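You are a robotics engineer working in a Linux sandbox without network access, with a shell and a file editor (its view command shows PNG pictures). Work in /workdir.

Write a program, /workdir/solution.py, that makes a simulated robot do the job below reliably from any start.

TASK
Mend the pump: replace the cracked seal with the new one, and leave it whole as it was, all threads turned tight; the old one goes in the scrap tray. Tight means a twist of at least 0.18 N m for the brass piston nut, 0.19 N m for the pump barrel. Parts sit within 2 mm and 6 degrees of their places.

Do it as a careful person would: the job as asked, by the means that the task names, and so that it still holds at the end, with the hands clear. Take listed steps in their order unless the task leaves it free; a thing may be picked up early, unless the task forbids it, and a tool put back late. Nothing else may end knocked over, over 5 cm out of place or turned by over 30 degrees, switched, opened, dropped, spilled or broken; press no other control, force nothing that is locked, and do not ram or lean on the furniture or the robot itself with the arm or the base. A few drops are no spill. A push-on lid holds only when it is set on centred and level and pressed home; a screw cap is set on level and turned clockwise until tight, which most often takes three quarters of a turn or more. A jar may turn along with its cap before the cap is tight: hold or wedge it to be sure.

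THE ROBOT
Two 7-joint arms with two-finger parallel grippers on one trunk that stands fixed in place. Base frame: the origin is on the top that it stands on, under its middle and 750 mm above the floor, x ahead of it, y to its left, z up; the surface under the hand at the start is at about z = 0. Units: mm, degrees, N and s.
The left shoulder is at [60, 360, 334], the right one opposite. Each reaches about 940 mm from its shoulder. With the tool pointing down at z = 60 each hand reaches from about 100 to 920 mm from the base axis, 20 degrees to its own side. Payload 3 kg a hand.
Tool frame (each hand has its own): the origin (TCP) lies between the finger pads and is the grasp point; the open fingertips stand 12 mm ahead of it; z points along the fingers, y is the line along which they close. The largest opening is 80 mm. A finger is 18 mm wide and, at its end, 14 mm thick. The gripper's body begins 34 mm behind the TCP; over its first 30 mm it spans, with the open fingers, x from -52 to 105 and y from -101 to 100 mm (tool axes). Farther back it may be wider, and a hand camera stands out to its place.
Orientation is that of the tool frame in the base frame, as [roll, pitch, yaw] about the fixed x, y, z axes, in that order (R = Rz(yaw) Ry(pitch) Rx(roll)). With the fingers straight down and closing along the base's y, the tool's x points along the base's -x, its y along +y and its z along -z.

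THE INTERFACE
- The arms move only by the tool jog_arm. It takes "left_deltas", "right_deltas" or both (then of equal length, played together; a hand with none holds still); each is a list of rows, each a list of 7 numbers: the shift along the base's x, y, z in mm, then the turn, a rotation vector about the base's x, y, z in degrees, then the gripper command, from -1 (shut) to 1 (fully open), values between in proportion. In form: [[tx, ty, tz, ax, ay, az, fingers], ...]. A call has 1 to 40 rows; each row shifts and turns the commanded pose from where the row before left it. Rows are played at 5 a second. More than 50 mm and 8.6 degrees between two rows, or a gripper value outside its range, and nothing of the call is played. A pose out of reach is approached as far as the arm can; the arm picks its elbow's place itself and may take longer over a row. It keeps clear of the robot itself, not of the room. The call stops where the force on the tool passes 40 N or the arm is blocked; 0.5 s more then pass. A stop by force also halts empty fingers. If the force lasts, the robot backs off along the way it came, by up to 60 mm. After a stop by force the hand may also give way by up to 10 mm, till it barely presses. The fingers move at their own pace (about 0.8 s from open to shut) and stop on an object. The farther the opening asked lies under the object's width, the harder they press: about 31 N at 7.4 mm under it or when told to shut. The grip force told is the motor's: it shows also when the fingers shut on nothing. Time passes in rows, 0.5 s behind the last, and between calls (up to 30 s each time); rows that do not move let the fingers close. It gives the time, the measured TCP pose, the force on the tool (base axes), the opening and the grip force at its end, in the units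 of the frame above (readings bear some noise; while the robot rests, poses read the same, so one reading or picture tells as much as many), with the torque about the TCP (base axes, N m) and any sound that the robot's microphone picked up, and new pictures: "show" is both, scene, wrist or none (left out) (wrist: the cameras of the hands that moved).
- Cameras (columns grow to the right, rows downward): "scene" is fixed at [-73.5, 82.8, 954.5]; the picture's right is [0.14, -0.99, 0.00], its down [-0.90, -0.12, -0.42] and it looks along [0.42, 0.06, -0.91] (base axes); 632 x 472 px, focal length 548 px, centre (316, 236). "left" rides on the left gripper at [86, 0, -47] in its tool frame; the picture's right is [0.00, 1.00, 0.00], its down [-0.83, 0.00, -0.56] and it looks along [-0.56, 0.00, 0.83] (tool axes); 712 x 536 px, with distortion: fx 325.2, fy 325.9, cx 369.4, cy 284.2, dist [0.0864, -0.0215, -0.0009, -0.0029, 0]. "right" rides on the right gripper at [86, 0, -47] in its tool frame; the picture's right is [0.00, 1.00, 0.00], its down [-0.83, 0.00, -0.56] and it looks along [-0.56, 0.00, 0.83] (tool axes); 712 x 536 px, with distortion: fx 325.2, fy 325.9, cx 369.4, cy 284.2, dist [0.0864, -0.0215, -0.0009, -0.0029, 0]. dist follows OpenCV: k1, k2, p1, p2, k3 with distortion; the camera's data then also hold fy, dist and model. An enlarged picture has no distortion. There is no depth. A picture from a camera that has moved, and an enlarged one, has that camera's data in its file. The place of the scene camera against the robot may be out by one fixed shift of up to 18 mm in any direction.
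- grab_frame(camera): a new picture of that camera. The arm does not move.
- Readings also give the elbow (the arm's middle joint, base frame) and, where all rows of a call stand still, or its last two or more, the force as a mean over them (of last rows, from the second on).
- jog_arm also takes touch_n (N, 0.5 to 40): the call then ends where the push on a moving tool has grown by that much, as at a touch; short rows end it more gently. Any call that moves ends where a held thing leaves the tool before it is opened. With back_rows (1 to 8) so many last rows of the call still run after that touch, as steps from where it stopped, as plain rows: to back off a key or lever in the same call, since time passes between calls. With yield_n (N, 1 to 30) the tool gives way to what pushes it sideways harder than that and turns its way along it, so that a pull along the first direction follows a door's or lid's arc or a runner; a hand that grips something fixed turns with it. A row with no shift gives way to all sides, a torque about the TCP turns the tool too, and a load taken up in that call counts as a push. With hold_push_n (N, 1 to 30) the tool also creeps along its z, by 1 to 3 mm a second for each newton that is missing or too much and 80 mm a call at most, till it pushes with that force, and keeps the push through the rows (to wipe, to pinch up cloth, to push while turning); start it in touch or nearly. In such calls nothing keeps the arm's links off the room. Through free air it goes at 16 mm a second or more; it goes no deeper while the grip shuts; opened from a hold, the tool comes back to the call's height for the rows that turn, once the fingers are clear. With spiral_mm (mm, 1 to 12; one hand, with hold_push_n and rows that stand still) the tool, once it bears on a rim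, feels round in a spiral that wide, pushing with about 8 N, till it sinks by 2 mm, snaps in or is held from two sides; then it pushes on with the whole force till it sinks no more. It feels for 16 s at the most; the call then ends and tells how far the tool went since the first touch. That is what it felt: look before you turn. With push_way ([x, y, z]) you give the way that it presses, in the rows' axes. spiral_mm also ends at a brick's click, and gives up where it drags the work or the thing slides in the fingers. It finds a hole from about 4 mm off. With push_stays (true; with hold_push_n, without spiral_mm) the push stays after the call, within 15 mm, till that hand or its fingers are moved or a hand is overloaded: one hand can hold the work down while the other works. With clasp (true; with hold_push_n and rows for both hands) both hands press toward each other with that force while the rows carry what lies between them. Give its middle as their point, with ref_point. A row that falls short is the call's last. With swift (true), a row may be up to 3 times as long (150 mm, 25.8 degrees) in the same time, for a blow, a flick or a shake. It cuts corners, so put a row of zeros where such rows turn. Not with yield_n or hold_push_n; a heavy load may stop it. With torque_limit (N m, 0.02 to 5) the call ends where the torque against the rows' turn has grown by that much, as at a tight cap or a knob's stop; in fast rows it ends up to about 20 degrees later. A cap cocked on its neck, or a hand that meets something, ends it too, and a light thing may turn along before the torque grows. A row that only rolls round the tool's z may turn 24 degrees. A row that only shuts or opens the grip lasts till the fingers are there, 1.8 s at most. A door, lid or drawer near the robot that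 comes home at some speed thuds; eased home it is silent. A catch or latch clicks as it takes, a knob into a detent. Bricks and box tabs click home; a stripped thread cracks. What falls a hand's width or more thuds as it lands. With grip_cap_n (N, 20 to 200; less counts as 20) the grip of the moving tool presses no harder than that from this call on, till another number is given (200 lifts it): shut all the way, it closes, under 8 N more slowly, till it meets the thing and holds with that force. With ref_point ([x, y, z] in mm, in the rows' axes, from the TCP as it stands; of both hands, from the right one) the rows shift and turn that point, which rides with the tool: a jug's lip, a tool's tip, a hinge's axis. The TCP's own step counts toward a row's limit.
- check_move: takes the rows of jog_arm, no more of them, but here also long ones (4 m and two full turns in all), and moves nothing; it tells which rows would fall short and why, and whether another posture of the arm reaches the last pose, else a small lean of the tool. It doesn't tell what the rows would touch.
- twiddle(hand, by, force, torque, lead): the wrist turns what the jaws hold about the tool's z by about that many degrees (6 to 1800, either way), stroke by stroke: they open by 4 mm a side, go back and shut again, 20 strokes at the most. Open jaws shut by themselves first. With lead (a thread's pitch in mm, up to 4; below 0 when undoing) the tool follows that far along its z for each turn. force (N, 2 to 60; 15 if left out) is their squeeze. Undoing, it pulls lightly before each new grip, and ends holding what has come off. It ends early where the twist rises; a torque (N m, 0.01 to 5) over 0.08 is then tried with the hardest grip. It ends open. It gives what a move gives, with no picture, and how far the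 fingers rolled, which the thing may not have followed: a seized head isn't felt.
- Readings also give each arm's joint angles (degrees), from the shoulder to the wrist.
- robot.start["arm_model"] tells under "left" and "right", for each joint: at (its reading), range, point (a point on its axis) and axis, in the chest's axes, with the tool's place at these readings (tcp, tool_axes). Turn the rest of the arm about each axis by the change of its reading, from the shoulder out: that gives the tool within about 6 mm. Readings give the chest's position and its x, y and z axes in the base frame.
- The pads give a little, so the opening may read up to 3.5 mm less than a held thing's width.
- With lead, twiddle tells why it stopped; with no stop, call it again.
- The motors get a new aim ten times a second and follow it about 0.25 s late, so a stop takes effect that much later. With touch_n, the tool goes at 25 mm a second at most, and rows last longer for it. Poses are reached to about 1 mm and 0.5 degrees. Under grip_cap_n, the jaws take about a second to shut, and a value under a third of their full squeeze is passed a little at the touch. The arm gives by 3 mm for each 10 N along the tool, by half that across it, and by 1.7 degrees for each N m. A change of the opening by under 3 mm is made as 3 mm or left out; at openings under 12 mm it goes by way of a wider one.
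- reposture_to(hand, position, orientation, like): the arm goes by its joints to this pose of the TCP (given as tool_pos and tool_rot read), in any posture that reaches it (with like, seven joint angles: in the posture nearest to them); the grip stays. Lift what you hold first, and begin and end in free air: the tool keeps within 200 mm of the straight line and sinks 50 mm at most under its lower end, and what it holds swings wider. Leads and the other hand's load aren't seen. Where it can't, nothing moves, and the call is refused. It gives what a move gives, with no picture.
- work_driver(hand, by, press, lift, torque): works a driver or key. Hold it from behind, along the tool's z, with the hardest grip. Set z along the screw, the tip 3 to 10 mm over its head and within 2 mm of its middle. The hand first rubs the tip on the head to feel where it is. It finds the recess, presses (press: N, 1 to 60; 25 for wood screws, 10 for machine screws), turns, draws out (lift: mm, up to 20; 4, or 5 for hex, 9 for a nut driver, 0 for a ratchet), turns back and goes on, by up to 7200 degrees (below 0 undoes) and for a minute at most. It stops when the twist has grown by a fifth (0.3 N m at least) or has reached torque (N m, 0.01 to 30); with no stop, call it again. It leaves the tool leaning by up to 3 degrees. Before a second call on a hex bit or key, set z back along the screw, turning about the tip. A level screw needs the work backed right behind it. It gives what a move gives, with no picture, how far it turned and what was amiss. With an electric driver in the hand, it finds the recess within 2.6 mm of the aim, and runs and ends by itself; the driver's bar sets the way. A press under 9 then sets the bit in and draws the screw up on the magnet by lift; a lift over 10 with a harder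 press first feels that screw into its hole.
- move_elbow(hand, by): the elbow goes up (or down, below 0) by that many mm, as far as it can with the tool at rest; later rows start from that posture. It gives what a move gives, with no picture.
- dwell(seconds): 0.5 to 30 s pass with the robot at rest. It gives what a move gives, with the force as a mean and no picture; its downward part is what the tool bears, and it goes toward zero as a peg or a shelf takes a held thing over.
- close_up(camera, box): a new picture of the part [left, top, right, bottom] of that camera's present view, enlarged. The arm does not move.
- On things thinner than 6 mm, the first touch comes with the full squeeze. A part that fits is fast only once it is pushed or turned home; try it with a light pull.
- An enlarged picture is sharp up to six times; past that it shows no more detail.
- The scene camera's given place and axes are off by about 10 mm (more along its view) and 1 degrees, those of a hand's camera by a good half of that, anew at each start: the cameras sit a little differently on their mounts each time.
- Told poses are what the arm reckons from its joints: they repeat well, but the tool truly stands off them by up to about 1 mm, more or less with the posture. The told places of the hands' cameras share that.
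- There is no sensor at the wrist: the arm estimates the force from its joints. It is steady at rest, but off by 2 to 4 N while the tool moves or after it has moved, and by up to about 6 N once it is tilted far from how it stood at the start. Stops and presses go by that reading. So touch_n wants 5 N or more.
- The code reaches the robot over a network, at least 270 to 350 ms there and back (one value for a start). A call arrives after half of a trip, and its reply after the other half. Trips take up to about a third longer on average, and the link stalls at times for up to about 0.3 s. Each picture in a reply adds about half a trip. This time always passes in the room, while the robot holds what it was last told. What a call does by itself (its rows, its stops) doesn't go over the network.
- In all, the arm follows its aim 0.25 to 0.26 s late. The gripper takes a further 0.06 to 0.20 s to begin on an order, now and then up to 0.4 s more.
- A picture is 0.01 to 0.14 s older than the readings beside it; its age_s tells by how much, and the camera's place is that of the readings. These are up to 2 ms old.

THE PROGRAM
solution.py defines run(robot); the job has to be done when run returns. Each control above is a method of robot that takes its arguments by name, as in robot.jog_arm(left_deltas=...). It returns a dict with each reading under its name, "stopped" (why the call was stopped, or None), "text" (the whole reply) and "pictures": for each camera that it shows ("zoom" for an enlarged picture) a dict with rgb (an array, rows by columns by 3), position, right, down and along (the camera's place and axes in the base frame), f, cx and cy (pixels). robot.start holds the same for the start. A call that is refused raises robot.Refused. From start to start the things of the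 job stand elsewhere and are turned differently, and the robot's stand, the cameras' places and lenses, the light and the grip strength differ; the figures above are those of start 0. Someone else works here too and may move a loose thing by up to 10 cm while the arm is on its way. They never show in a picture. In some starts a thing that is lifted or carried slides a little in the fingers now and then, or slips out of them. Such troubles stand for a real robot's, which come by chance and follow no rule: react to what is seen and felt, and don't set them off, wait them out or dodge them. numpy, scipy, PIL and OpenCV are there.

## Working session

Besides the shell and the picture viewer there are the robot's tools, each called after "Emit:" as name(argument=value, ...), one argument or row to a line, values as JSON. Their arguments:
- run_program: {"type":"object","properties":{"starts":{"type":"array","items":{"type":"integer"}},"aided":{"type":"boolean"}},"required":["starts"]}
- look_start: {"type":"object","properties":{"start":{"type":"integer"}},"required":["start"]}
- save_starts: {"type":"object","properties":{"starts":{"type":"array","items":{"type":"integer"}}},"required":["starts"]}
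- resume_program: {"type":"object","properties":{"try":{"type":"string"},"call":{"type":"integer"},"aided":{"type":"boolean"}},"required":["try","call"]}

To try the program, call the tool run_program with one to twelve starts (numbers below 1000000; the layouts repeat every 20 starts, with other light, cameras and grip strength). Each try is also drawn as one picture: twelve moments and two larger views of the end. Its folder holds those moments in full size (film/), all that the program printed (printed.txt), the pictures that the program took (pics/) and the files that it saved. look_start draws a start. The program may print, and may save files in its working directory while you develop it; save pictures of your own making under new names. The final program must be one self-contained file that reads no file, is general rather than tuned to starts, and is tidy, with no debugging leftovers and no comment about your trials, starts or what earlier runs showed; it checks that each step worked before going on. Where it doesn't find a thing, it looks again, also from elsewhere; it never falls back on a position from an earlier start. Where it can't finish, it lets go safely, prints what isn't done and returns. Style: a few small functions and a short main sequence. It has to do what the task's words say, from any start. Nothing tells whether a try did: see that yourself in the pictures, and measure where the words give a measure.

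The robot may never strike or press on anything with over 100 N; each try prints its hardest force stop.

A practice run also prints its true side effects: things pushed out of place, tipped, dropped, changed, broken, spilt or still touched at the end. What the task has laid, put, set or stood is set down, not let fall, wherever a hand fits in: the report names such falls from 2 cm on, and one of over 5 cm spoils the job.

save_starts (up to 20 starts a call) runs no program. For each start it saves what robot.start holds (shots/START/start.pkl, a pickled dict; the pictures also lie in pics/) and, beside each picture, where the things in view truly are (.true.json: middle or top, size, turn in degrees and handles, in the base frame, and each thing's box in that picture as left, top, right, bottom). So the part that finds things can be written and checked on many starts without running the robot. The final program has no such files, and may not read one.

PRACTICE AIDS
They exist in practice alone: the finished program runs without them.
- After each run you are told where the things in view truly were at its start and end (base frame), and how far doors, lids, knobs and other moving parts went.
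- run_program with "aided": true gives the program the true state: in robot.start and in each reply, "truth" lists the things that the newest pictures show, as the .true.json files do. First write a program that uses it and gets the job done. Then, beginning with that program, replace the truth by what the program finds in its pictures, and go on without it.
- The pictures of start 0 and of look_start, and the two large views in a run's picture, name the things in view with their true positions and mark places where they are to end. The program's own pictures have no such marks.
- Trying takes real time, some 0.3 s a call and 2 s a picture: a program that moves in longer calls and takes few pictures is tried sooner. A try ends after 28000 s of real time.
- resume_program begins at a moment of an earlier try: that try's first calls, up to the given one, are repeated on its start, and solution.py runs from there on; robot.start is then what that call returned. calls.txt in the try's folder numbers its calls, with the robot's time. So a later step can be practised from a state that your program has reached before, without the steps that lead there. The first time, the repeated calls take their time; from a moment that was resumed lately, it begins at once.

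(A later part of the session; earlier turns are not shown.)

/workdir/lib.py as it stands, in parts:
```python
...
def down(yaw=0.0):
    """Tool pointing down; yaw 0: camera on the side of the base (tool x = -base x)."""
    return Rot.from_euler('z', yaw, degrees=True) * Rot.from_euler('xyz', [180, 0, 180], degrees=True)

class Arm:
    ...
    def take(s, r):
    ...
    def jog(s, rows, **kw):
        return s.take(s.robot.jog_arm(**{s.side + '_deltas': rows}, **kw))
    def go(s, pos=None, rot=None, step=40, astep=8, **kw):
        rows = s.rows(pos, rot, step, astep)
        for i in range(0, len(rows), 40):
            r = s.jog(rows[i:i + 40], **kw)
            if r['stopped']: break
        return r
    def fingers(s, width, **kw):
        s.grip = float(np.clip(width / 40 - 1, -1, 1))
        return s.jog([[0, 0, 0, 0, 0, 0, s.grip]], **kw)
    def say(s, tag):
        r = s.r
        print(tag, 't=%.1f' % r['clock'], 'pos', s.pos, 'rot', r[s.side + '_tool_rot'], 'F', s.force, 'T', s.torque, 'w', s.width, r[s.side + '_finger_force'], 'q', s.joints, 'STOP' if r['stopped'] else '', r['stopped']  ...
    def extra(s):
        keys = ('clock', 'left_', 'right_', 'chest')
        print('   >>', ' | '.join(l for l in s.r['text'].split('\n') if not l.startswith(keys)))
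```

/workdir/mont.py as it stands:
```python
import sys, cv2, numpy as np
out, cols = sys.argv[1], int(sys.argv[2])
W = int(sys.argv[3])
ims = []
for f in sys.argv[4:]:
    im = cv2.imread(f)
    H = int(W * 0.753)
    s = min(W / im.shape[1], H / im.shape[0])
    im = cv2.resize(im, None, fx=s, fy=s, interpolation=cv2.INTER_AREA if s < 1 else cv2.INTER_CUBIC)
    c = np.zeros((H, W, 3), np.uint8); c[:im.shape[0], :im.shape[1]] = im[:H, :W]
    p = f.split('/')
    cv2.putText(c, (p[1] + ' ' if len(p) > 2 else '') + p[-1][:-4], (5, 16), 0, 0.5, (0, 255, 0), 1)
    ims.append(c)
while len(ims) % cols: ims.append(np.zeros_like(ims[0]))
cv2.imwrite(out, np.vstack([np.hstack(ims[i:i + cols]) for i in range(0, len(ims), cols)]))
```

View /workdir/runs/003_start1/film.png

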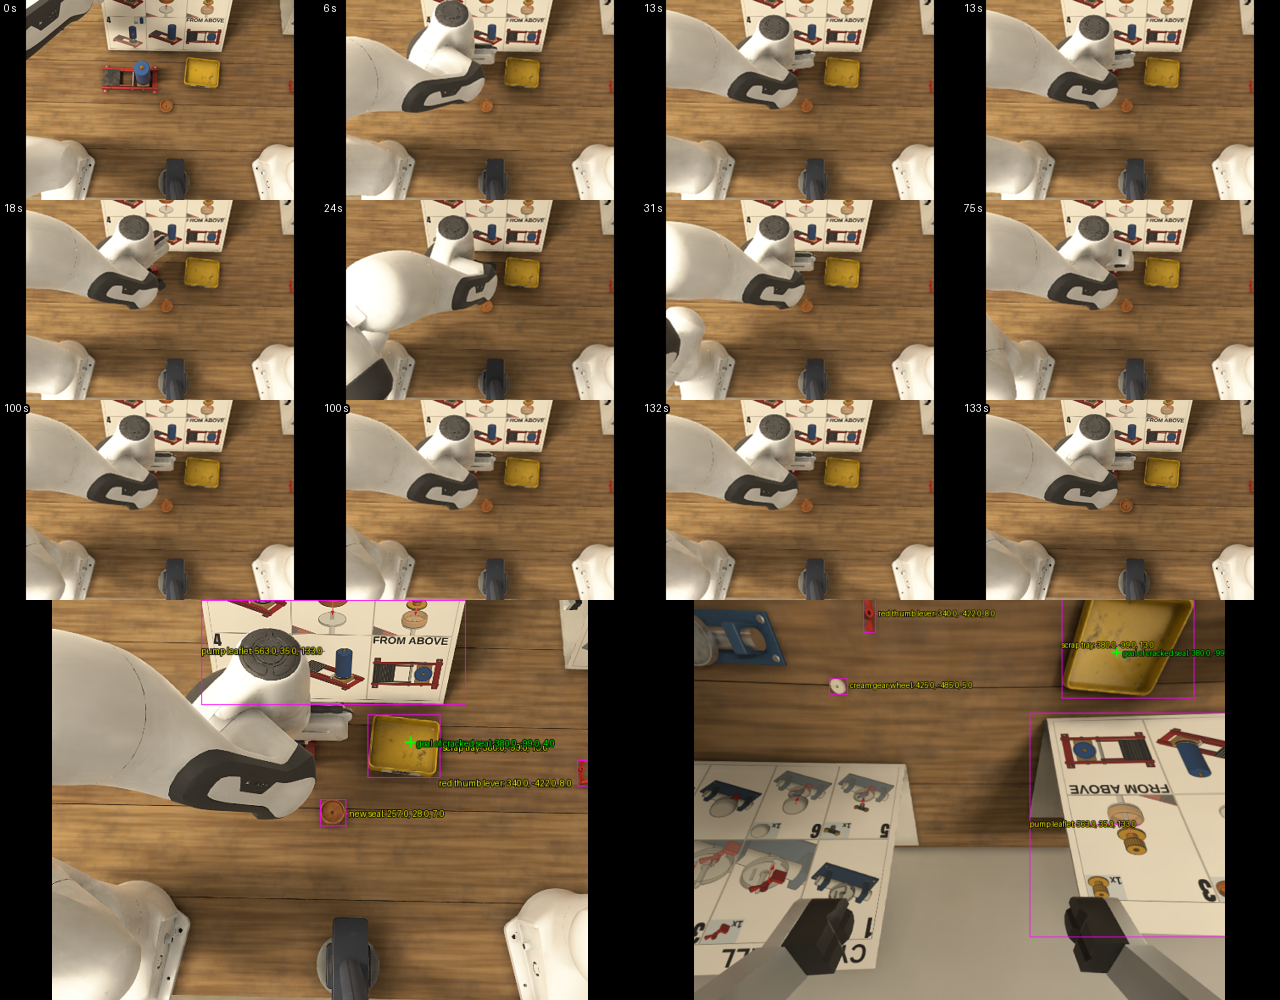

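```bash
cd /workdir; cat > solution.py <<'EOF'
import sys; sys.path.insert(0, '/workdir')
from lib import *
def truth(r):
    for t in r.get('truth', []):
        if 'leaf' not in t['name'] and 'tray' not in t['name']: print('     ', t)
def run(robot):
    L = Arm(robot, 'left'); R = Arm(robot, 'right')
    L.grip = -1
    L.say('start')
    for i in range(10):
        L.go([355, 110, L.pos[2] + 10], down(0), step=5); L.say('up')
    L.go([355, 110, 260], down(0), show='both'); L.say('up'); truth(L.r)
    L.go([250, 180, 260]); L.say('over')
    L.go([230, 160, 100]); L.say('over')
    L.go([230, 160, 70], touch_n=6, step=4); L.say('down'); L.extra()
    L.fingers(80); L.say('open')
    L.go([230, 160, 200], show='both'); truth(L.r)
    L.go([355, 110, 200], show='wrist'); truth(L.r)
    L.go([355, 110, 140], show='wrist'); truth(L.r)
    robot.close_up(camera='left', box=[270, 170, 470, 320])
    L.go([355, 110, 220])
    L.go([400, 330, 300], show='scene'); truth(L.r)
    robot.close_up(camera='scene', box=[225, 135, 335, 215])
EOF
```

```text
(no output)
```

Emit:
resume_program(
  try="003_start1",
  call=22,
  aided=true,
)

```text
start 1: the program ran to its end; ended at 166 s after 22 calls; force stops 0; side effects: none; picture: runs/004_start1/film.png
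truly, at the start (base frame, mm): new seal middle [257.0, 28.0, 7.0], turned -112.0 degrees; pump barrel middle [355.0, 110.0, 84.0], turned -90.0 degrees; scrap tray top [380.0, -99.0, 4.0], turned -96.0 degrees; pump leaflet middle [563.0, 35.0, 133.0], turned -90.0 degrees; scrap tray middle [380.0, -99.0, 13.0], turned -96.0 degrees
truly, at the end (base frame, mm): new seal middle [257.0, 28.0, 7.0], turned -112.0 degrees; brass piston nut middle [355.0, 110.0, 103.0], turned -90.0 degrees; pump barrel middle [230.0, 159.0, 54.0], turned 11.0 degrees; cracked seal middle [355.0, 110.0, 94.0], turned -90.0 degrees; scrap tray top [380.0, -99.0, 4.0], turned -96.0 degrees; pump leaflet middle [563.0, 35.0, 133.0], turned -90.0 degrees; red thumb lever middle [340.0, -422.0, 8.0], turned -76.0 degrees; cream gear wheel middle [425.0, -485.0, 5.0], turned -90.0 degrees; scrap tray middle [380.0, -99.0, 13.0], turned -96.0 degrees
0, 'tilt': 0, 'foot_top_z': [90.0, 116.0]}
      {'name': 'pump barrel', 'centre': [230.0, 159.0, 54.0], 'size': [51.0, 51.0, 108.0], 'yaw': 11.0, 'tilt': 0, 'foot_top_z': [0.0, 108.0]}
      {'name': 'cracked seal', 'centre': [355.0, 110.0, 94.0], 'size': [45.0, 45.0, 14.0], 'yaw': -90.0, 'tilt': 0, 'foot_top_z': [87.0, 101.0]}
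      {'name': 'red thumb lever', 'centre': [340.0, -422.0, 8.0], 'size': [24.0, 44.0, 15.0], 'yaw': -76.0, 'tilt': 0, 'foot_top_z': [0.0, 15.0]}
      {'name': 'new seal', 'centre': [257.0, 28.0, 7.0], 'size': [45.0, 45.0, 14.0], 'yaw': -112.0, 'tilt': 0, 'foot_top_z': [0.0, 14.0]}
      {'name': 'brass piston nut', 'centre': [355.0, 110.0, 103.0], 'size': [35.0, 33.0, 26.0], 'yaw': -90.0, 'tilt': 0, 'foot_top_z': [90.0, 116.0]}
      {'name': 'pump barrel', 'centre': [230.0, 159.0, 54.0], 'size': [51.0, 51.0, 108.0], 'yaw': 11.0, 'tilt': 0, 'foot_top_z': [0.0, 108.0]}
      {'name': 'cracked seal', 'centre': [355.0, 110.0, 94.0], 'size': [45.0, 45.0, 14.0], 'yaw': -90.0, 'tilt': 0, 'foot_top_z': [87.0, 101.0]}
      {'name': 'red thumb lever', 'centre': [340.0, -422.0, 8.0], 'size': [24.0, 44.0, 15.0], 'yaw': -76.0, 'tilt': 0, 'foot_top_z': [0.0, 15.0]}
      {'name': 'new seal', 'centre': [257.0, 28.0, 7.0], 'size': [45.0, 45.0, 14.0], 'yaw': -112.0, 'tilt': 0, 'foot_top_z': [0.0, 14.0]}
      {'name': 'brass piston nut', 'centre': [355.0, 110.0, 103.0], 'size': [35.0, 33.0, 26.0], 'yaw': -90.0, 'tilt': 0, 'foot_top_z': [90.0, 116.0]}
      {'name': 'cracked seal', 'centre': [355.0, 110.0, 94.0], 'size': [45.0, 45.0, 14.0], 'yaw': -90.0, 'tilt': 0, 'foot_top_z': [87.0, 101.0]}
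      {'name': 'red thumb lever', 'centre': [340.0, -422.0, 8.0], 'size': [24.0, 44.0, 15.0], 'yaw': -76.0, 'tilt': 0, 'foot_top_z': [0.0, 15.0]}
      {'name': 'new seal', 'centre': [257.0, 28.0, 7.0], 'size': [45.0, 45.0, 14.0], 'yaw': -112.0, 'tilt': 0, 'foot_top_z': [0.0, 14.0]}
      {'name': 'brass piston nut', 'centre': [355.0, 110.0, 103.0], 'size': [35.0, 33.0, 26.0], 'yaw': -90.0, 'tilt': 0, 'foot_top_z': [90.0, 116.0]}
      {'name': 'pump barrel', 'centre': [230.0, 159.0, 54.0], 'size': [51.0, 51.0, 108.0], 'yaw': 11.0, 'tilt': 0, 'foot_top_z': [0.0, 108.0]}
      {'name': 'cracked seal', 'centre': [355.0, 110.0, 94.0], 'size': [45.0, 45.0, 14.0], 'yaw': -90.0, 'tilt': 0, 'foot_top_z': [87.0, 101.0]}
      {'name': 'red thumb lever', 'centre': [340.0, -422.0, 8.0], 'size': [24.0, 44.0, 15.0], 'yaw': -76.0, 'tilt': 0, 'foot_top_z': [0.0, 15.0]}
```

```bash
cd /workdir; cut -c1-250 runs/004_start1/printed.txt | grep -v name | head -20; ls runs/004_start1/pics/*.png; P=runs/004_start1/pics; python3 mont.py tmp/a.png 3 640 $(ls $P/*.png | tail -9)
```

```text
start t=131.8 pos [354.7 110.2 120.6] rot [179.5, 0.6, -179.7] F [-0.4 -0.7 -1.3] T [0.03 0.09 0.03] w 50.0 16.3 q [35.7, -1.1, 4.6, 158.9, -1.8, 22.2, 42.3] STOP it has come off its thread and is still held
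up t=133.3 pos [354.7 109.7 130.7] rot [-180.0, 0.0, -179.7] F [-0.5  0.5 -4.1] T [-0.04 -0.02 -0.05] w 50.0 27.0 q [35.9, -3.0, 4.6, 158.8, 0.4, 24.2, 40.4]  
up t=134.8 pos [354.8 109.9 140.3] rot [180.0, 0.1, 179.8] F [ 0.2 -1.3 -4.5] T [ 0.19  0.07 -0.02] w 50.0 27.3 q [35.9, -4.9, 4.6, 158.8, 0.7, 26.1, 39.6]  
up t=136.2 pos [355.5 110.  150.4] rot [180.0, 0.0, 179.8] F [-1.6  0.7 -2.9] T [ 0.02  0.02 -0.02] w 50.0 27.0 q [35.9, -6.6, 4.5, 158.5, 1.0, 28.2, 39.3]  
up t=137.7 pos [354.9 110.  160.2] rot [179.9, 0.0, -179.7] F [ 0.7 -1.5 -3.5] T [ 0.07  0.21 -0.2 ] w 50.0 27.2 q [35.9, -8.5, 4.6, 158.4, 1.3, 30.1, 39.7]  
up t=139.2 pos [354.7 110.2 170.6] rot [179.9, 0.0, -179.7] F [ 0.9 -1.4 -3.5] T [0.1  0.12 0.05] w 50.0 26.5 q [36.0, -10.3, 4.6, 158.2, 1.5, 32.0, 39.5]  
up t=140.6 pos [355.7 109.5 179.9] rot [-179.7, -0.4, 179.8] F [-1.5 -1.5 -1.6] T [ 0.13 -0.09 -0.01] w 50.0 27.2 q [36.2, -11.6, 4.2, 157.7, 2.4, 34.0, 38.2]  
up t=142.2 pos [354.4 110.  190.3] rot [-179.8, 0.3, 179.8] F [-0.6 -0.7 -2.6] T [ 0.08  0.03 -0.1 ] w 50.0 27.3 q [36.0, -13.6, 4.6, 157.9, 1.8, 35.4, 38.8]  
up t=143.6 pos [355.7 110.5 200.7] rot [179.7, -0.1, -179.9] F [-0.3 -2.5 -3.5] T [ 0.09  0.07 -0.04] w 50.0 26.8 q [35.8, -14.8, 4.7, 156.9, 1.7, 38.1, 39.2]  
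up t=145.0 pos [354.4 109.7 209.9] rot [179.7, -0.1, -179.9] F [-0.4 -1.2 -3.4] T [ 0.08  0.1  -0.02] w 50.0 27.3 q [35.9, -16.3, 4.8, 156.6, 1.8, 39.9, 39.2]  
up t=146.4 pos [355.1 110.1 219.8] rot [-179.8, -0.1, -179.8] F [ 0.  -1.9 -3. ] T [ 0.18  0.07 -0.1 ] w 50.0 27.1 q [36.0, -17.7, 4.5, 156.2, 2.4, 41.4, 38.6]  
up t=147.7 pos [354.9 110.3 260.4] rot [-179.9, 0.4, 179.7] F [-0.9 -0.7 -4.6] T [ 0.09 -0.04 -0.08] w 50.0 26.7 q [35.8, -22.8, 4.6, 153.9, 2.2, 48.5, 38.3]  
over t=149.9 pos [250.2 179.5 259.2] rot [-179.9, 0.3, 179.7] F [ 0.9 -2.  -2.1] T [0.23 0.22 0.06] w 50.0 26.9 q [39.7, -52.1, 4.6, 173.1, 4.1, 58.7, 40.1]  
over t=152.1 pos [229.9 160.1 100.5] rot [-179.8, 0.4, 179.7] F [-0.9  0.2 -0.5] T [0.01 0.07 0.02] w 50.0 26.9 q [-8.8, -72.5, 93.1, 172.9, 91.0, 71.9, -1.8]  
down t=154.4 pos [230.1 159.6  80.4] rot [-179.9, 0.4, 179.7] F [-1.5 -0.1  0.6] T [-0.04 -0.03  0.07] w 50.0 26.9 q [-11.4, -71.0, 98.3, 171.8, 95.6, 69.6, -3.1] STOP stopped in row 7 (left hand): the force on the tool changed by as much as was aske
   >> left joints allow a turn about the tool's z of: [210.0, -120.0] | stopped in row 7 (left hand): the force on the tool changed by as much as was asked; the commanded pose now lies on the row's line, as far along as the tool got
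open t=155.8 pos [230.1 159.7  80.4] rot [-179.9, 0.4, 179.7] F [-1.4  0.   0.1] T [-0.06 -0.05  0.05] w 80.0 0.0 q [-11.3, -71.0, 98.3, 171.9, 95.6, 69.6, -3.1]  
runs/004_start1/pics/043_left.png
runs/004_start1/pics/043_scene.png
runs/004_start1/pics/049_left.png
runs/004_start1/pics/049_scene.png
runs/004_start1/pics/050_left.png
runs/004_start1/pics/051_left.png
runs/004_start1/pics/052_zoom.png
runs/004_start1/pics/054_scene.png
runs/004_start1/pics/055_zoom.png
```

View /workdir/tmp/a.png

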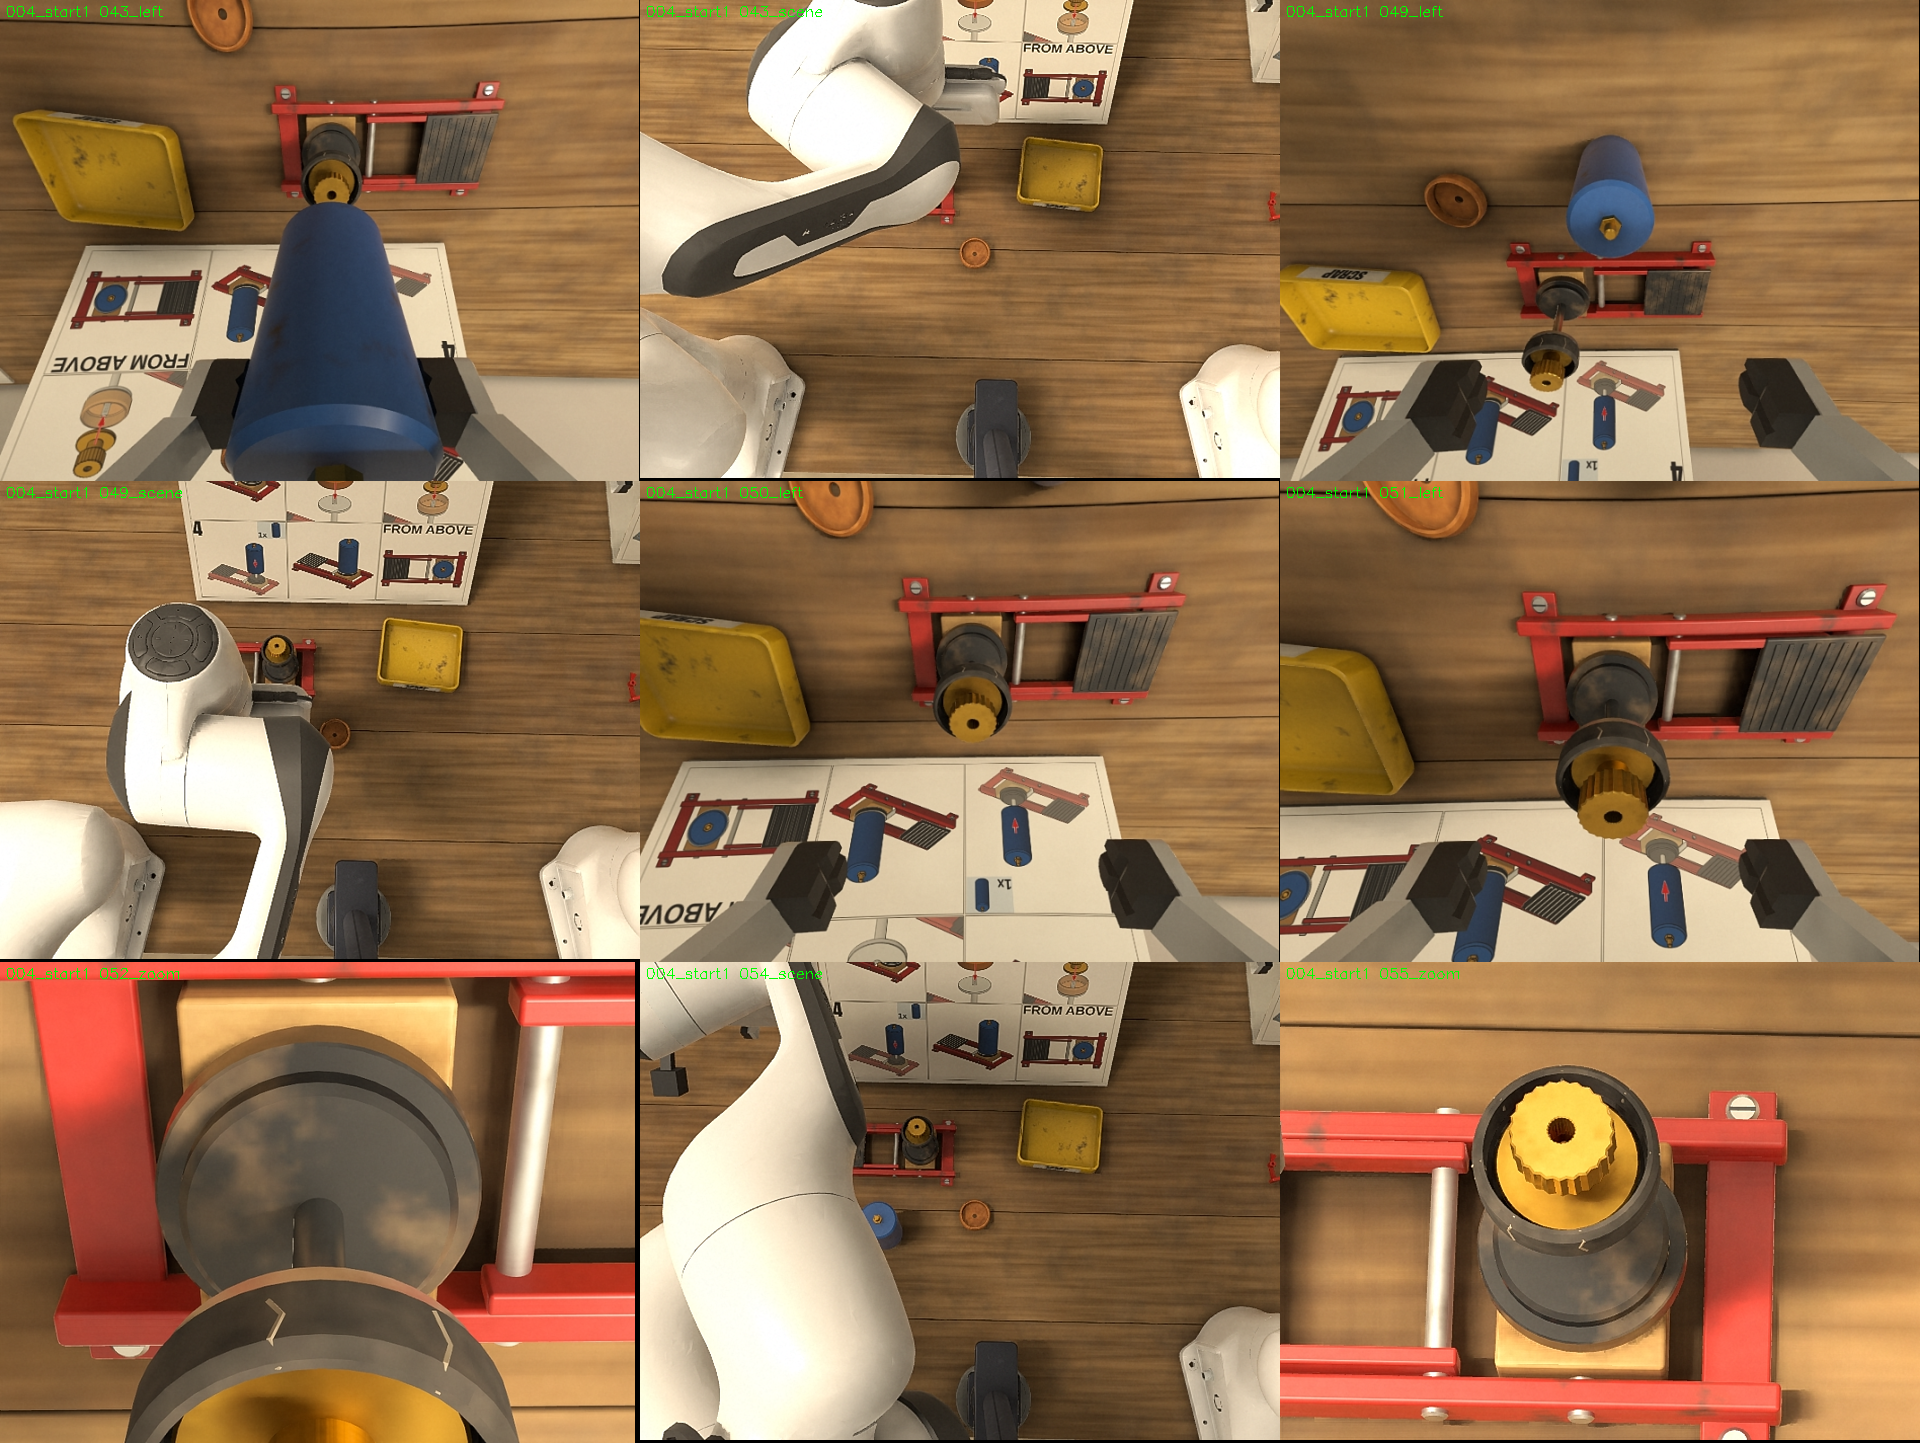

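```bash
cd /workdir; tail -3 runs/004_start1/calls.txt; cat >> lib.py <<'EOF'

def truth(r, skip=('leaf', 'tray', 'lever', 'gear')):
    for t in r.get('truth', []):
        if not any(k in t['name'] for k in skip): print('     ', t['name'], t['centre'], 'yaw', t['yaw'], 'tilt', t['tilt'], t['foot_top_z'])
EOF
cat > solution.py <<'EOF'
import sys; sys.path.insert(0, '/workdir')
from lib import *
def run(robot):
    L = Arm(robot, 'left'); R = Arm(robot, 'right')
    R.go([355, 110, 320]); R.say('r')
    R.go([355, 110, 140]); R.say('r')
    R.fingers(45)
    R.go([355, 110, 114], step=10); R.say('r')
    R.go([355, 110, 114], step=10, show='wrist'); R.say('r')
    R.fingers(0, show='wrist'); R.say('grip'); R.extra()
    for i in range(4):
        R.jog([[0,0,0,0,0,3,R.grip]]*2); R.say('turn')
    for i in range(6):
        R.take(robot.twiddle(hand='right', by=-360, force=20, lead=-1)); R.say('tw'); R.extra()
        truth(robot.grab_frame(camera='right'))
        if R.r['stopped']: break
    R.grip = -1
    R.go([355, 110, 150], step=5, show='wrist'); R.say('up'); truth(R.r)
    R.go([355, 110, 170], down(0))
    R.go([220, -60, 170])
    R.go([220, -60, 40])
    R.go([220, -60, 15], touch_n=6, step=3); R.say('down')
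    R.fingers(70, show='wrist'); truth(R.r)
    R.go([220, -60, 170])
    R.go([355, 110, 170])
    R.go([355, 110, 130], show='wrist')
    robot.close_up(camera='right', box=[290, 260, 450, 380])
    R.go([355, 110, 97], step=10)
    R.go([355, 110, 97], step=10)
    R.fingers(0, show='wrist'); R.say('grip seal')
    for i in range(5):
        R.go([355, 110, R.pos[2] + 5], step=2.5); R.say('up')
    R.go([355, 110, 150], show='wrist'); truth(R.r)
    robot.close_up(camera='right', box=[290, 200, 450, 320])
EOF
```

```text
42 162.8 s jog_arm
43 165.1 s jog_arm
44 165.6 s close_up
```

Emit:
resume_program(
  try="004_start1",
  call=44,
  aided=true,
)

```text
start 1: the program ran to its end; ended at 467 s after 42 calls; force stops 1, the hardest at 40 N; side effects: none; picture: runs/005_start1/film.png
truly, at the start (base frame, mm): new seal middle [257.0, 28.0, 7.0], turned -112.0 degrees; pump barrel middle [355.0, 110.0, 84.0], turned -90.0 degrees; scrap tray top [380.0, -99.0, 4.0], turned -96.0 degrees; pump leaflet middle [563.0, 35.0, 133.0], turned -90.0 degrees; scrap tray middle [380.0, -99.0, 13.0], turned -96.0 degrees
truly, at the end (base frame, mm): new seal middle [257.0, 28.0, 7.0], turned -112.0 degrees; brass piston nut middle [355.0, 110.0, 103.0], turned -88.0 degrees; pump barrel middle [233.0, 163.0, 54.0], turned 10.0 degrees; cracked seal middle [355.0, 110.0, 94.0], turned -90.0 degrees; scrap tray top [380.0, -99.0, 4.0], turned -96.0 degrees; pump leaflet middle [563.0, 35.0, 133.0], turned -90.0 degrees; scrap tray middle [380.0, -99.0, 13.0], turned -96.0 degrees
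 pump barrel [233.0, 163.0, 54.0] yaw 10.0 tilt 0 [0.0, 108.0]
      cracked seal [355.0, 110.0, 94.0] yaw -90.0 tilt 0 [87.0, 101.0]
up t=435.8 pos [354.7 111.3 149.6] rot [179.2, -0.2, 108.8] F [ 2.   1.4 -0.1] T [ 0.08  0.49 -0.12] w 0.0 11.9 q [-5.7, 38.3, 65.7, 123.3, -48.5, 49.4, -198.6]  
      new seal [257.0, 28.0, 7.0] yaw -112.0 tilt 0 [0.0, 14.0]
      brass piston nut [355.0, 110.0, 103.0] yaw -88.0 tilt 0 [90.0, 116.0]
      pump barrel [233.0, 163.0, 54.0] yaw 10.0 tilt 0 [0.0, 108.0]
      cracked seal [355.0, 110.0, 94.0] yaw -90.0 tilt 0 [87.0, 101.0]
down t=444.4 pos [220.4 -60.2  15. ] rot [179.3, 0.0, 132.4] F [0.2 0.5 1.1] T [0.29 0.35 0.05] w 0.0 12.1 q [-37.1, 77.8, 68.8, 155.1, -105.0, 69.9, -193.9]  
      new seal [257.0, 28.0, 7.0] yaw -112.0 tilt 0 [0.0, 14.0]
      brass piston nut [355.0, 110.0, 103.0] yaw -88.0 tilt 0 [90.0, 116.0]
      pump barrel [233.0, 163.0, 54.0] yaw 10.0 tilt 0 [0.0, 108.0]
      cracked seal [355.0, 110.0, 94.0] yaw -90.0 tilt 0 [87.0, 101.0]
grip seal t=456.7 pos [355.2 109.8  97.5] rot [179.3, 0.0, 132.4] F [ 1.3  0.3 -0.4] T [-0.03  0.27  0.01] w 44.3 27.5 q [-15.3, 81.1, 82.3, 120.0, -86.6, 78.6, -208.6]  
up t=458.4 pos [355.2 109.8  97.5] rot [179.4, 0.0, 132.4] F [  1.5  -2.4 -13.4] T [ 0.02  0.25 -0.01] w 44.3 27.1 q [-15.3, 81.0, 82.3, 120.0, -86.5, 78.5, -208.6]  
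up t=459.8 pos [354.8 110.  100.5] rot [179.5, 0.0, 132.3] F [  2.5  -1.7 -19.5] T [-0.15  0.3  -0.09] w 44.3 27.2 q [-15.2, 80.7, 82.5, 120.0, -86.1, 78.7, -208.5]  
up t=461.7 pos [353.4 111.6 117.8] rot [179.6, -0.2, 132.3] F [-1.5  1.2 -7.9] T [ 0.02  0.48 -0.09] w 23.7 26.9 q [-15.5, 80.3, 84.5, 120.0, -84.5, 80.1, -208.6] STOP stopped in row 3 (right hand): the held thing left the tool; the commanded pose is now the measured one
up t=463.6 pos [356.9 110.4 128.5] rot [179.4, -0.2, 132.4] F [1.9 1.6 0.3] T [-0.1   0.42 -0.19] w 0.0 19.3 q [-16.3, 86.5, 88.6, 119.9, -88.1, 86.6, -208.9] STOP stopped in row 3 (right hand): the held thing left the tool; the commanded pose is now the measured one
up t=465.1 pos [355.1 110.2 133.1] rot [179.4, -0.2, 132.4] F [1.5 1.4 0.2] T [-0.03  0.41 -0.2 ] w 0.0 19.4 q [-16.2, 83.3, 87.8, 120.2, -85.7, 84.3, -208.8]  
      new seal [257.0, 28.0, 7.0] yaw -112.0 tilt 0 [0.0, 14.0]
      brass piston nut [355.0, 110.0, 103.0] yaw -88.0 tilt 0 [90.0, 116.0]
      pump barrel [233.0, 163.0, 54.0] yaw 10.0 tilt 0 [0.0, 108.0]
      cracked seal [355.0, 110.0, 94.0] yaw -90.0 tilt 0 [87.0, 101.0]
```

```bash
cd /workdir; D=$(ls -d runs/* | tail -1); cut -c1-230 $D/printed.txt | grep -v 'new seal\|pump barrel'; ls $D/pics/*.png
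```

```text
r t=169.8 pos [354.3 109.  319.9] rot [180.0, 0.0, -180.0] F [ 1.9  1.  -2.3] T [ 0.21  0.42 -0.11] w 80.0 0.1 q [7.3, 2.7, 51.2, 118.3, -2.4, 60.0, 59.6]  
r t=171.7 pos [354.7 110.3 140.2] rot [180.0, 0.0, -180.0] F [-0.9  1.3  1. ] T [ 0.21  0.08 -0.12] w 80.0 0.1 q [15.6, 24.1, 42.1, 125.3, -25.6, 39.2, 75.5]  
r t=174.6 pos [354.9 109.9 114. ] rot [180.0, 0.0, -180.0] F [ 1.4 -0.1  1.9] T [ 0.34  0.35 -0.08] w 44.9 0.2 q [18.0, 27.3, 39.1, 125.0, -28.9, 36.7, 77.6]  
r t=175.7 pos [354.9 109.9 113.7] rot [180.0, 0.0, -180.0] F [1.5 0.1 1.8] T [ 0.29  0.41 -0.07] w 44.9 0.0 q [18.0, 27.3, 39.0, 125.0, -28.9, 36.7, 77.7]  
grip t=177.3 pos [354.9 110.  113.7] rot [180.0, 0.0, -180.0] F [ 1.  -0.8  2.6] T [ 0.52  0.42 -0.04] w 24.6 26.8 q [18.0, 27.3, 39.0, 125.0, -28.9, 36.7, 77.7]  
   >> right joints allow a turn about the tool's z of: [90.0, -310.0] | stops so far: 1, the hardest at 40 N
turn t=178.8 pos [355.3 110.  113.7] rot [-180.0, 0.0, -174.2] F [ 1.1 -1.3  2.7] T [ 0.18  0.38 -0.09] w 24.6 26.4 q [17.1, 27.7, 39.9, 124.9, -29.8, 37.0, 72.4]  
turn t=180.1 pos [354.9 110.1 113.7] rot [180.0, 0.1, -167.9] F [0.4 0.3 1.5] T [ 0.04  0.34 -0.09] w 24.1 26.7 q [16.2, 28.1, 40.9, 124.9, -30.7, 37.2, 66.8]  
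turn t=181.3 pos [355.1 110.1 113.7] rot [180.0, 0.0, -162.3] F [-0.4  1.4 -0.7] T [ 0.19  0.21 -0.32] w 23.5 27.8 q [15.4, 28.5, 41.7, 124.8, -31.5, 37.5, 61.7]  
turn t=182.5 pos [355.2 110.2 113.7] rot [-180.0, 0.1, -156.6] F [-0.1  2.  -1.9] T [ 0.14  0.11 -0.37] w 23.9 27.0 q [13.5, 29.3, 43.6, 124.6, -33.3, 38.0, 57.2]  
tw t=219.8 pos [355.  110.1 116. ] rot [180.0, 0.2, -155.2] F [1.3 3.1 0.7] T [-0.02  0.37  0.04] w 38.2 0.1 q [26.3, 24.3, 30.8, 125.7, -21.7, 34.9, 48.2]  
   >> stops so far: 1, the hardest at 40 N | fingers rolled: -360.0 | strokes: 5
      brass piston nut [355.0, 110.0, 103.0] yaw -90.0 tilt 0 [90.0, 116.0]
      cracked seal [355.0, 110.0, 94.0] yaw -90.0 tilt 0 [87.0, 101.0]
tw t=252.9 pos [354.7 109.9 118.6] rot [-180.0, -0.5, 23.2] F [1.7 1.4 0.7] T [-0.11  0.44 -0.05] w 38.0 0.2 q [1.8, 36.2, 56.2, 123.7, -45.7, 43.7, -114.8]  
   >> stops so far: 1, the hardest at 40 N | fingers rolled: -360.0 | strokes: 4
      brass piston nut [355.0, 110.0, 103.0] yaw -89.0 tilt 0 [90.0, 116.0]
      cracked seal [355.0, 110.0, 94.0] yaw -90.0 tilt 0 [87.0, 101.0]
tw t=294.7 pos [354.9 110.  121.4] rot [-179.8, -0.5, 21.3] F [1.9 4.  0. ] T [-0.15  0.55 -0.19] w 37.8 0.0 q [4.8, 33.0, 52.8, 124.3, -41.1, 41.4, -115.6]  
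   >> stops so far: 1, the hardest at 40 N | fingers rolled: -360.0 | strokes: 4
      brass piston nut [355.0, 110.0, 103.0] yaw -89.0 tilt 0 [90.0, 116.0]
      cracked seal [355.0, 110.0, 94.0] yaw -90.0 tilt 0 [87.0, 101.0]
tw t=373.6 pos [354.2 109.7 123. ] rot [-180.0, 0.3, -159.7] F [ 1.9  0.9 -0.7] T [ 0.1   0.47 -0.06] w 37.4 0.1 q [38.5, 20.9, 19.1, 126.5, -12.4, 34.1, 46.4]  
   >> stops so far: 1, the hardest at 40 N | fingers rolled: -360.0 | strokes: 9
      brass piston nut [355.0, 110.0, 103.0] yaw -89.0 tilt 0 [90.0, 116.0]
      cracked seal [355.0, 110.0, 94.0] yaw -90.0 tilt 0 [87.0, 101.0]
tw t=406.2 pos [354.7 110.1 125.7] rot [180.0, -0.6, 18.8] F [ 2.   1.2 -2.2] T [ 0.13  0.39 -0.04] w 37.4 0.1 q [8.3, 29.9, 49.3, 124.7, -36.5, 40.2, -116.1]  
   >> stops so far: 1, the hardest at 40 N | fingers rolled: -360.0 | strokes: 4
      brass piston nut [355.0, 110.0, 103.0] yaw -88.0 tilt 0 [90.0, 116.0]
      cracked seal [355.0, 110.0, 94.0] yaw -90.0 tilt 0 [87.0, 101.0]
tw t=432.6 pos [354.3 110.7 129.3] rot [179.2, -0.2, 108.8] F [ 2.1  0.1 -1.2] T [ 0.07  0.36 -0.04] w 0.0 11.9 q [-3.6, 40.0, 62.7, 123.3, -50.9, 47.8, -197.3] STOP the grip shut on nothing
   >> stops so far: 1, the hardest at 40 N | fingers rolled: -271.0 | strokes: 4 | stopped: the grip shut on nothing
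      brass piston nut [355.0, 110.0, 103.0] yaw -88.0 tilt 0 [90.0, 116.0]
      cracked seal [355.0, 110.0, 94.0] yaw -90.0 tilt 0 [87.0, 101.0]
up t=435.8 pos [354.7 111.3 149.6] rot [179.2, -0.2, 108.8] F [ 2.   1.4 -0.1] T [ 0.08  0.49 -0.12] w 0.0 11.9 q [-5.7, 38.3, 65.7, 123.3, -48.5, 49.4, -198.6]  
      brass piston nut [355.0, 110.0, 103.0] yaw -88.0 tilt 0 [90.0, 116.0]
      cracked seal [355.0, 110.0, 94.0] yaw -90.0 tilt 0 [87.0, 101.0]
down t=444.4 pos [220.4 -60.2  15. ] rot [179.3, 0.0, 132.4] F [0.2 0.5 1.1] T [0.29 0.35 0.05] w 0.0 12.1 q [-37.1, 77.8, 68.8, 155.1, -105.0, 69.9, -193.9]  
      brass piston nut [355.0, 110.0, 103.0] yaw -88.0 tilt 0 [90.0, 116.0]
      cracked seal [355.0, 110.0, 94.0] yaw -90.0 tilt 0 [87.0, 101.0]
grip seal t=456.7 pos [355.2 109.8  97.5] rot [179.3, 0.0, 132.4] F [ 1.3  0.3 -0.4] T [-0.03  0.27  0.01] w 44.3 27.5 q [-15.3, 81.1, 82.3, 120.0, -86.6, 78.6, -208.6]  
up t=458.4 pos [355.2 109.8  97.5] rot [179.4, 0.0, 132.4] F [  1.5  -2.4 -13.4] T [ 0.02  0.25 -0.01] w 44.3 27.1 q [-15.3, 81.0, 82.3, 120.0, -86.5, 78.5, -208.6]  
up t=459.8 pos [354.8 110.  100.5] rot [179.5, 0.0, 132.3] F [  2.5  -1.7 -19.5] T [-0.15  0.3  -0.09] w 44.3 27.2 q [-15.2, 80.7, 82.5, 120.0, -86.1, 78.7, -208.5]  
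up t=461.7 pos [353.4 111.6 117.8] rot [179.6, -0.2, 132.3] F [-1.5  1.2 -7.9] T [ 0.02  0.48 -0.09] w 23.7 26.9 q [-15.5, 80.3, 84.5, 120.0, -84.5, 80.1, -208.6] STOP stopped in row 3 (right hand): the held thing left the tool; t
up t=463.6 pos [356.9 110.4 128.5] rot [179.4, -0.2, 132.4] F [1.9 1.6 0.3] T [-0.1   0.42 -0.19] w 0.0 19.3 q [-16.3, 86.5, 88.6, 119.9, -88.1, 86.6, -208.9] STOP stopped in row 3 (right hand): the held thing left the tool; the c
up t=465.1 pos [355.1 110.2 133.1] rot [179.4, -0.2, 132.4] F [1.5 1.4 0.2] T [-0.03  0.41 -0.2 ] w 0.0 19.4 q [-16.2, 83.3, 87.8, 120.2, -85.7, 84.3, -208.8]  
      brass piston nut [355.0, 110.0, 103.0] yaw -88.0 tilt 0 [90.0, 116.0]
      cracked seal [355.0, 110.0, 94.0] yaw -90.0 tilt 0 [87.0, 101.0]
runs/005_start1/pics/058_zoom.png
runs/005_start1/pics/064_right.png
runs/005_start1/pics/065_right.png
runs/005_start1/pics/073_right.png
runs/005_start1/pics/076_right.png
runs/005_start1/pics/079_right.png
runs/005_start1/pics/082_right.png
runs/005_start1/pics/085_right.png
runs/005_start1/pics/088_right.png
runs/005_start1/pics/089_right.png
runs/005_start1/pics/094_right.png
runs/005_start1/pics/097_right.png
runs/005_start1/pics/098_zoom.png
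runs/005_start1/pics/101_right.png
runs/005_start1/pics/108_right.png
runs/005_start1/pics/109_zoom.png
```

```bash
cd /workdir; P=runs/005_start1/pics; python3 mont.py tmp/a.png 3 640 $P/058_zoom.png $P/064_right.png $P/065_right.png $P/073_right.png $P/098_zoom.png $P/101_right.png; sed -n 30,60p runs/005_start1/calls.txt | tr '\n' ';'
```

```text
30 143.8 s jog_arm;31 145.3 s jog_arm;32 146.7 s jog_arm;33 148.0 s jog_arm;34 150.0 s jog_arm;35 152.5 s jog_arm;36 153.7 s jog_arm;37 155.6 s jog_arm;38 157.0 s jog_arm;39 159.0 s jog_arm;40 160.5 s jog_arm;41 161.0 s close_up;42 162.6 s jog_arm;43 164.7 s jog_arm;44 165.2 s close_up;45 169.8 s jog_arm;46 171.7 s jog_arm;47 173.2 s jog_arm;48 174.6 s jog_arm;49 175.7 s jog_arm;50 177.3 s jog_arm;51 178.8 s jog_arm;52 180.1 s jog_arm;53 181.3 s jog_arm;54 182.5 s jog_arm;55 219.8 s twiddle;56 220.3 s grab_frame;57 252.9 s twiddle;58 253.3 s grab_frame;59 294.7 s twiddle;60 295.2 s grab_frame;
```

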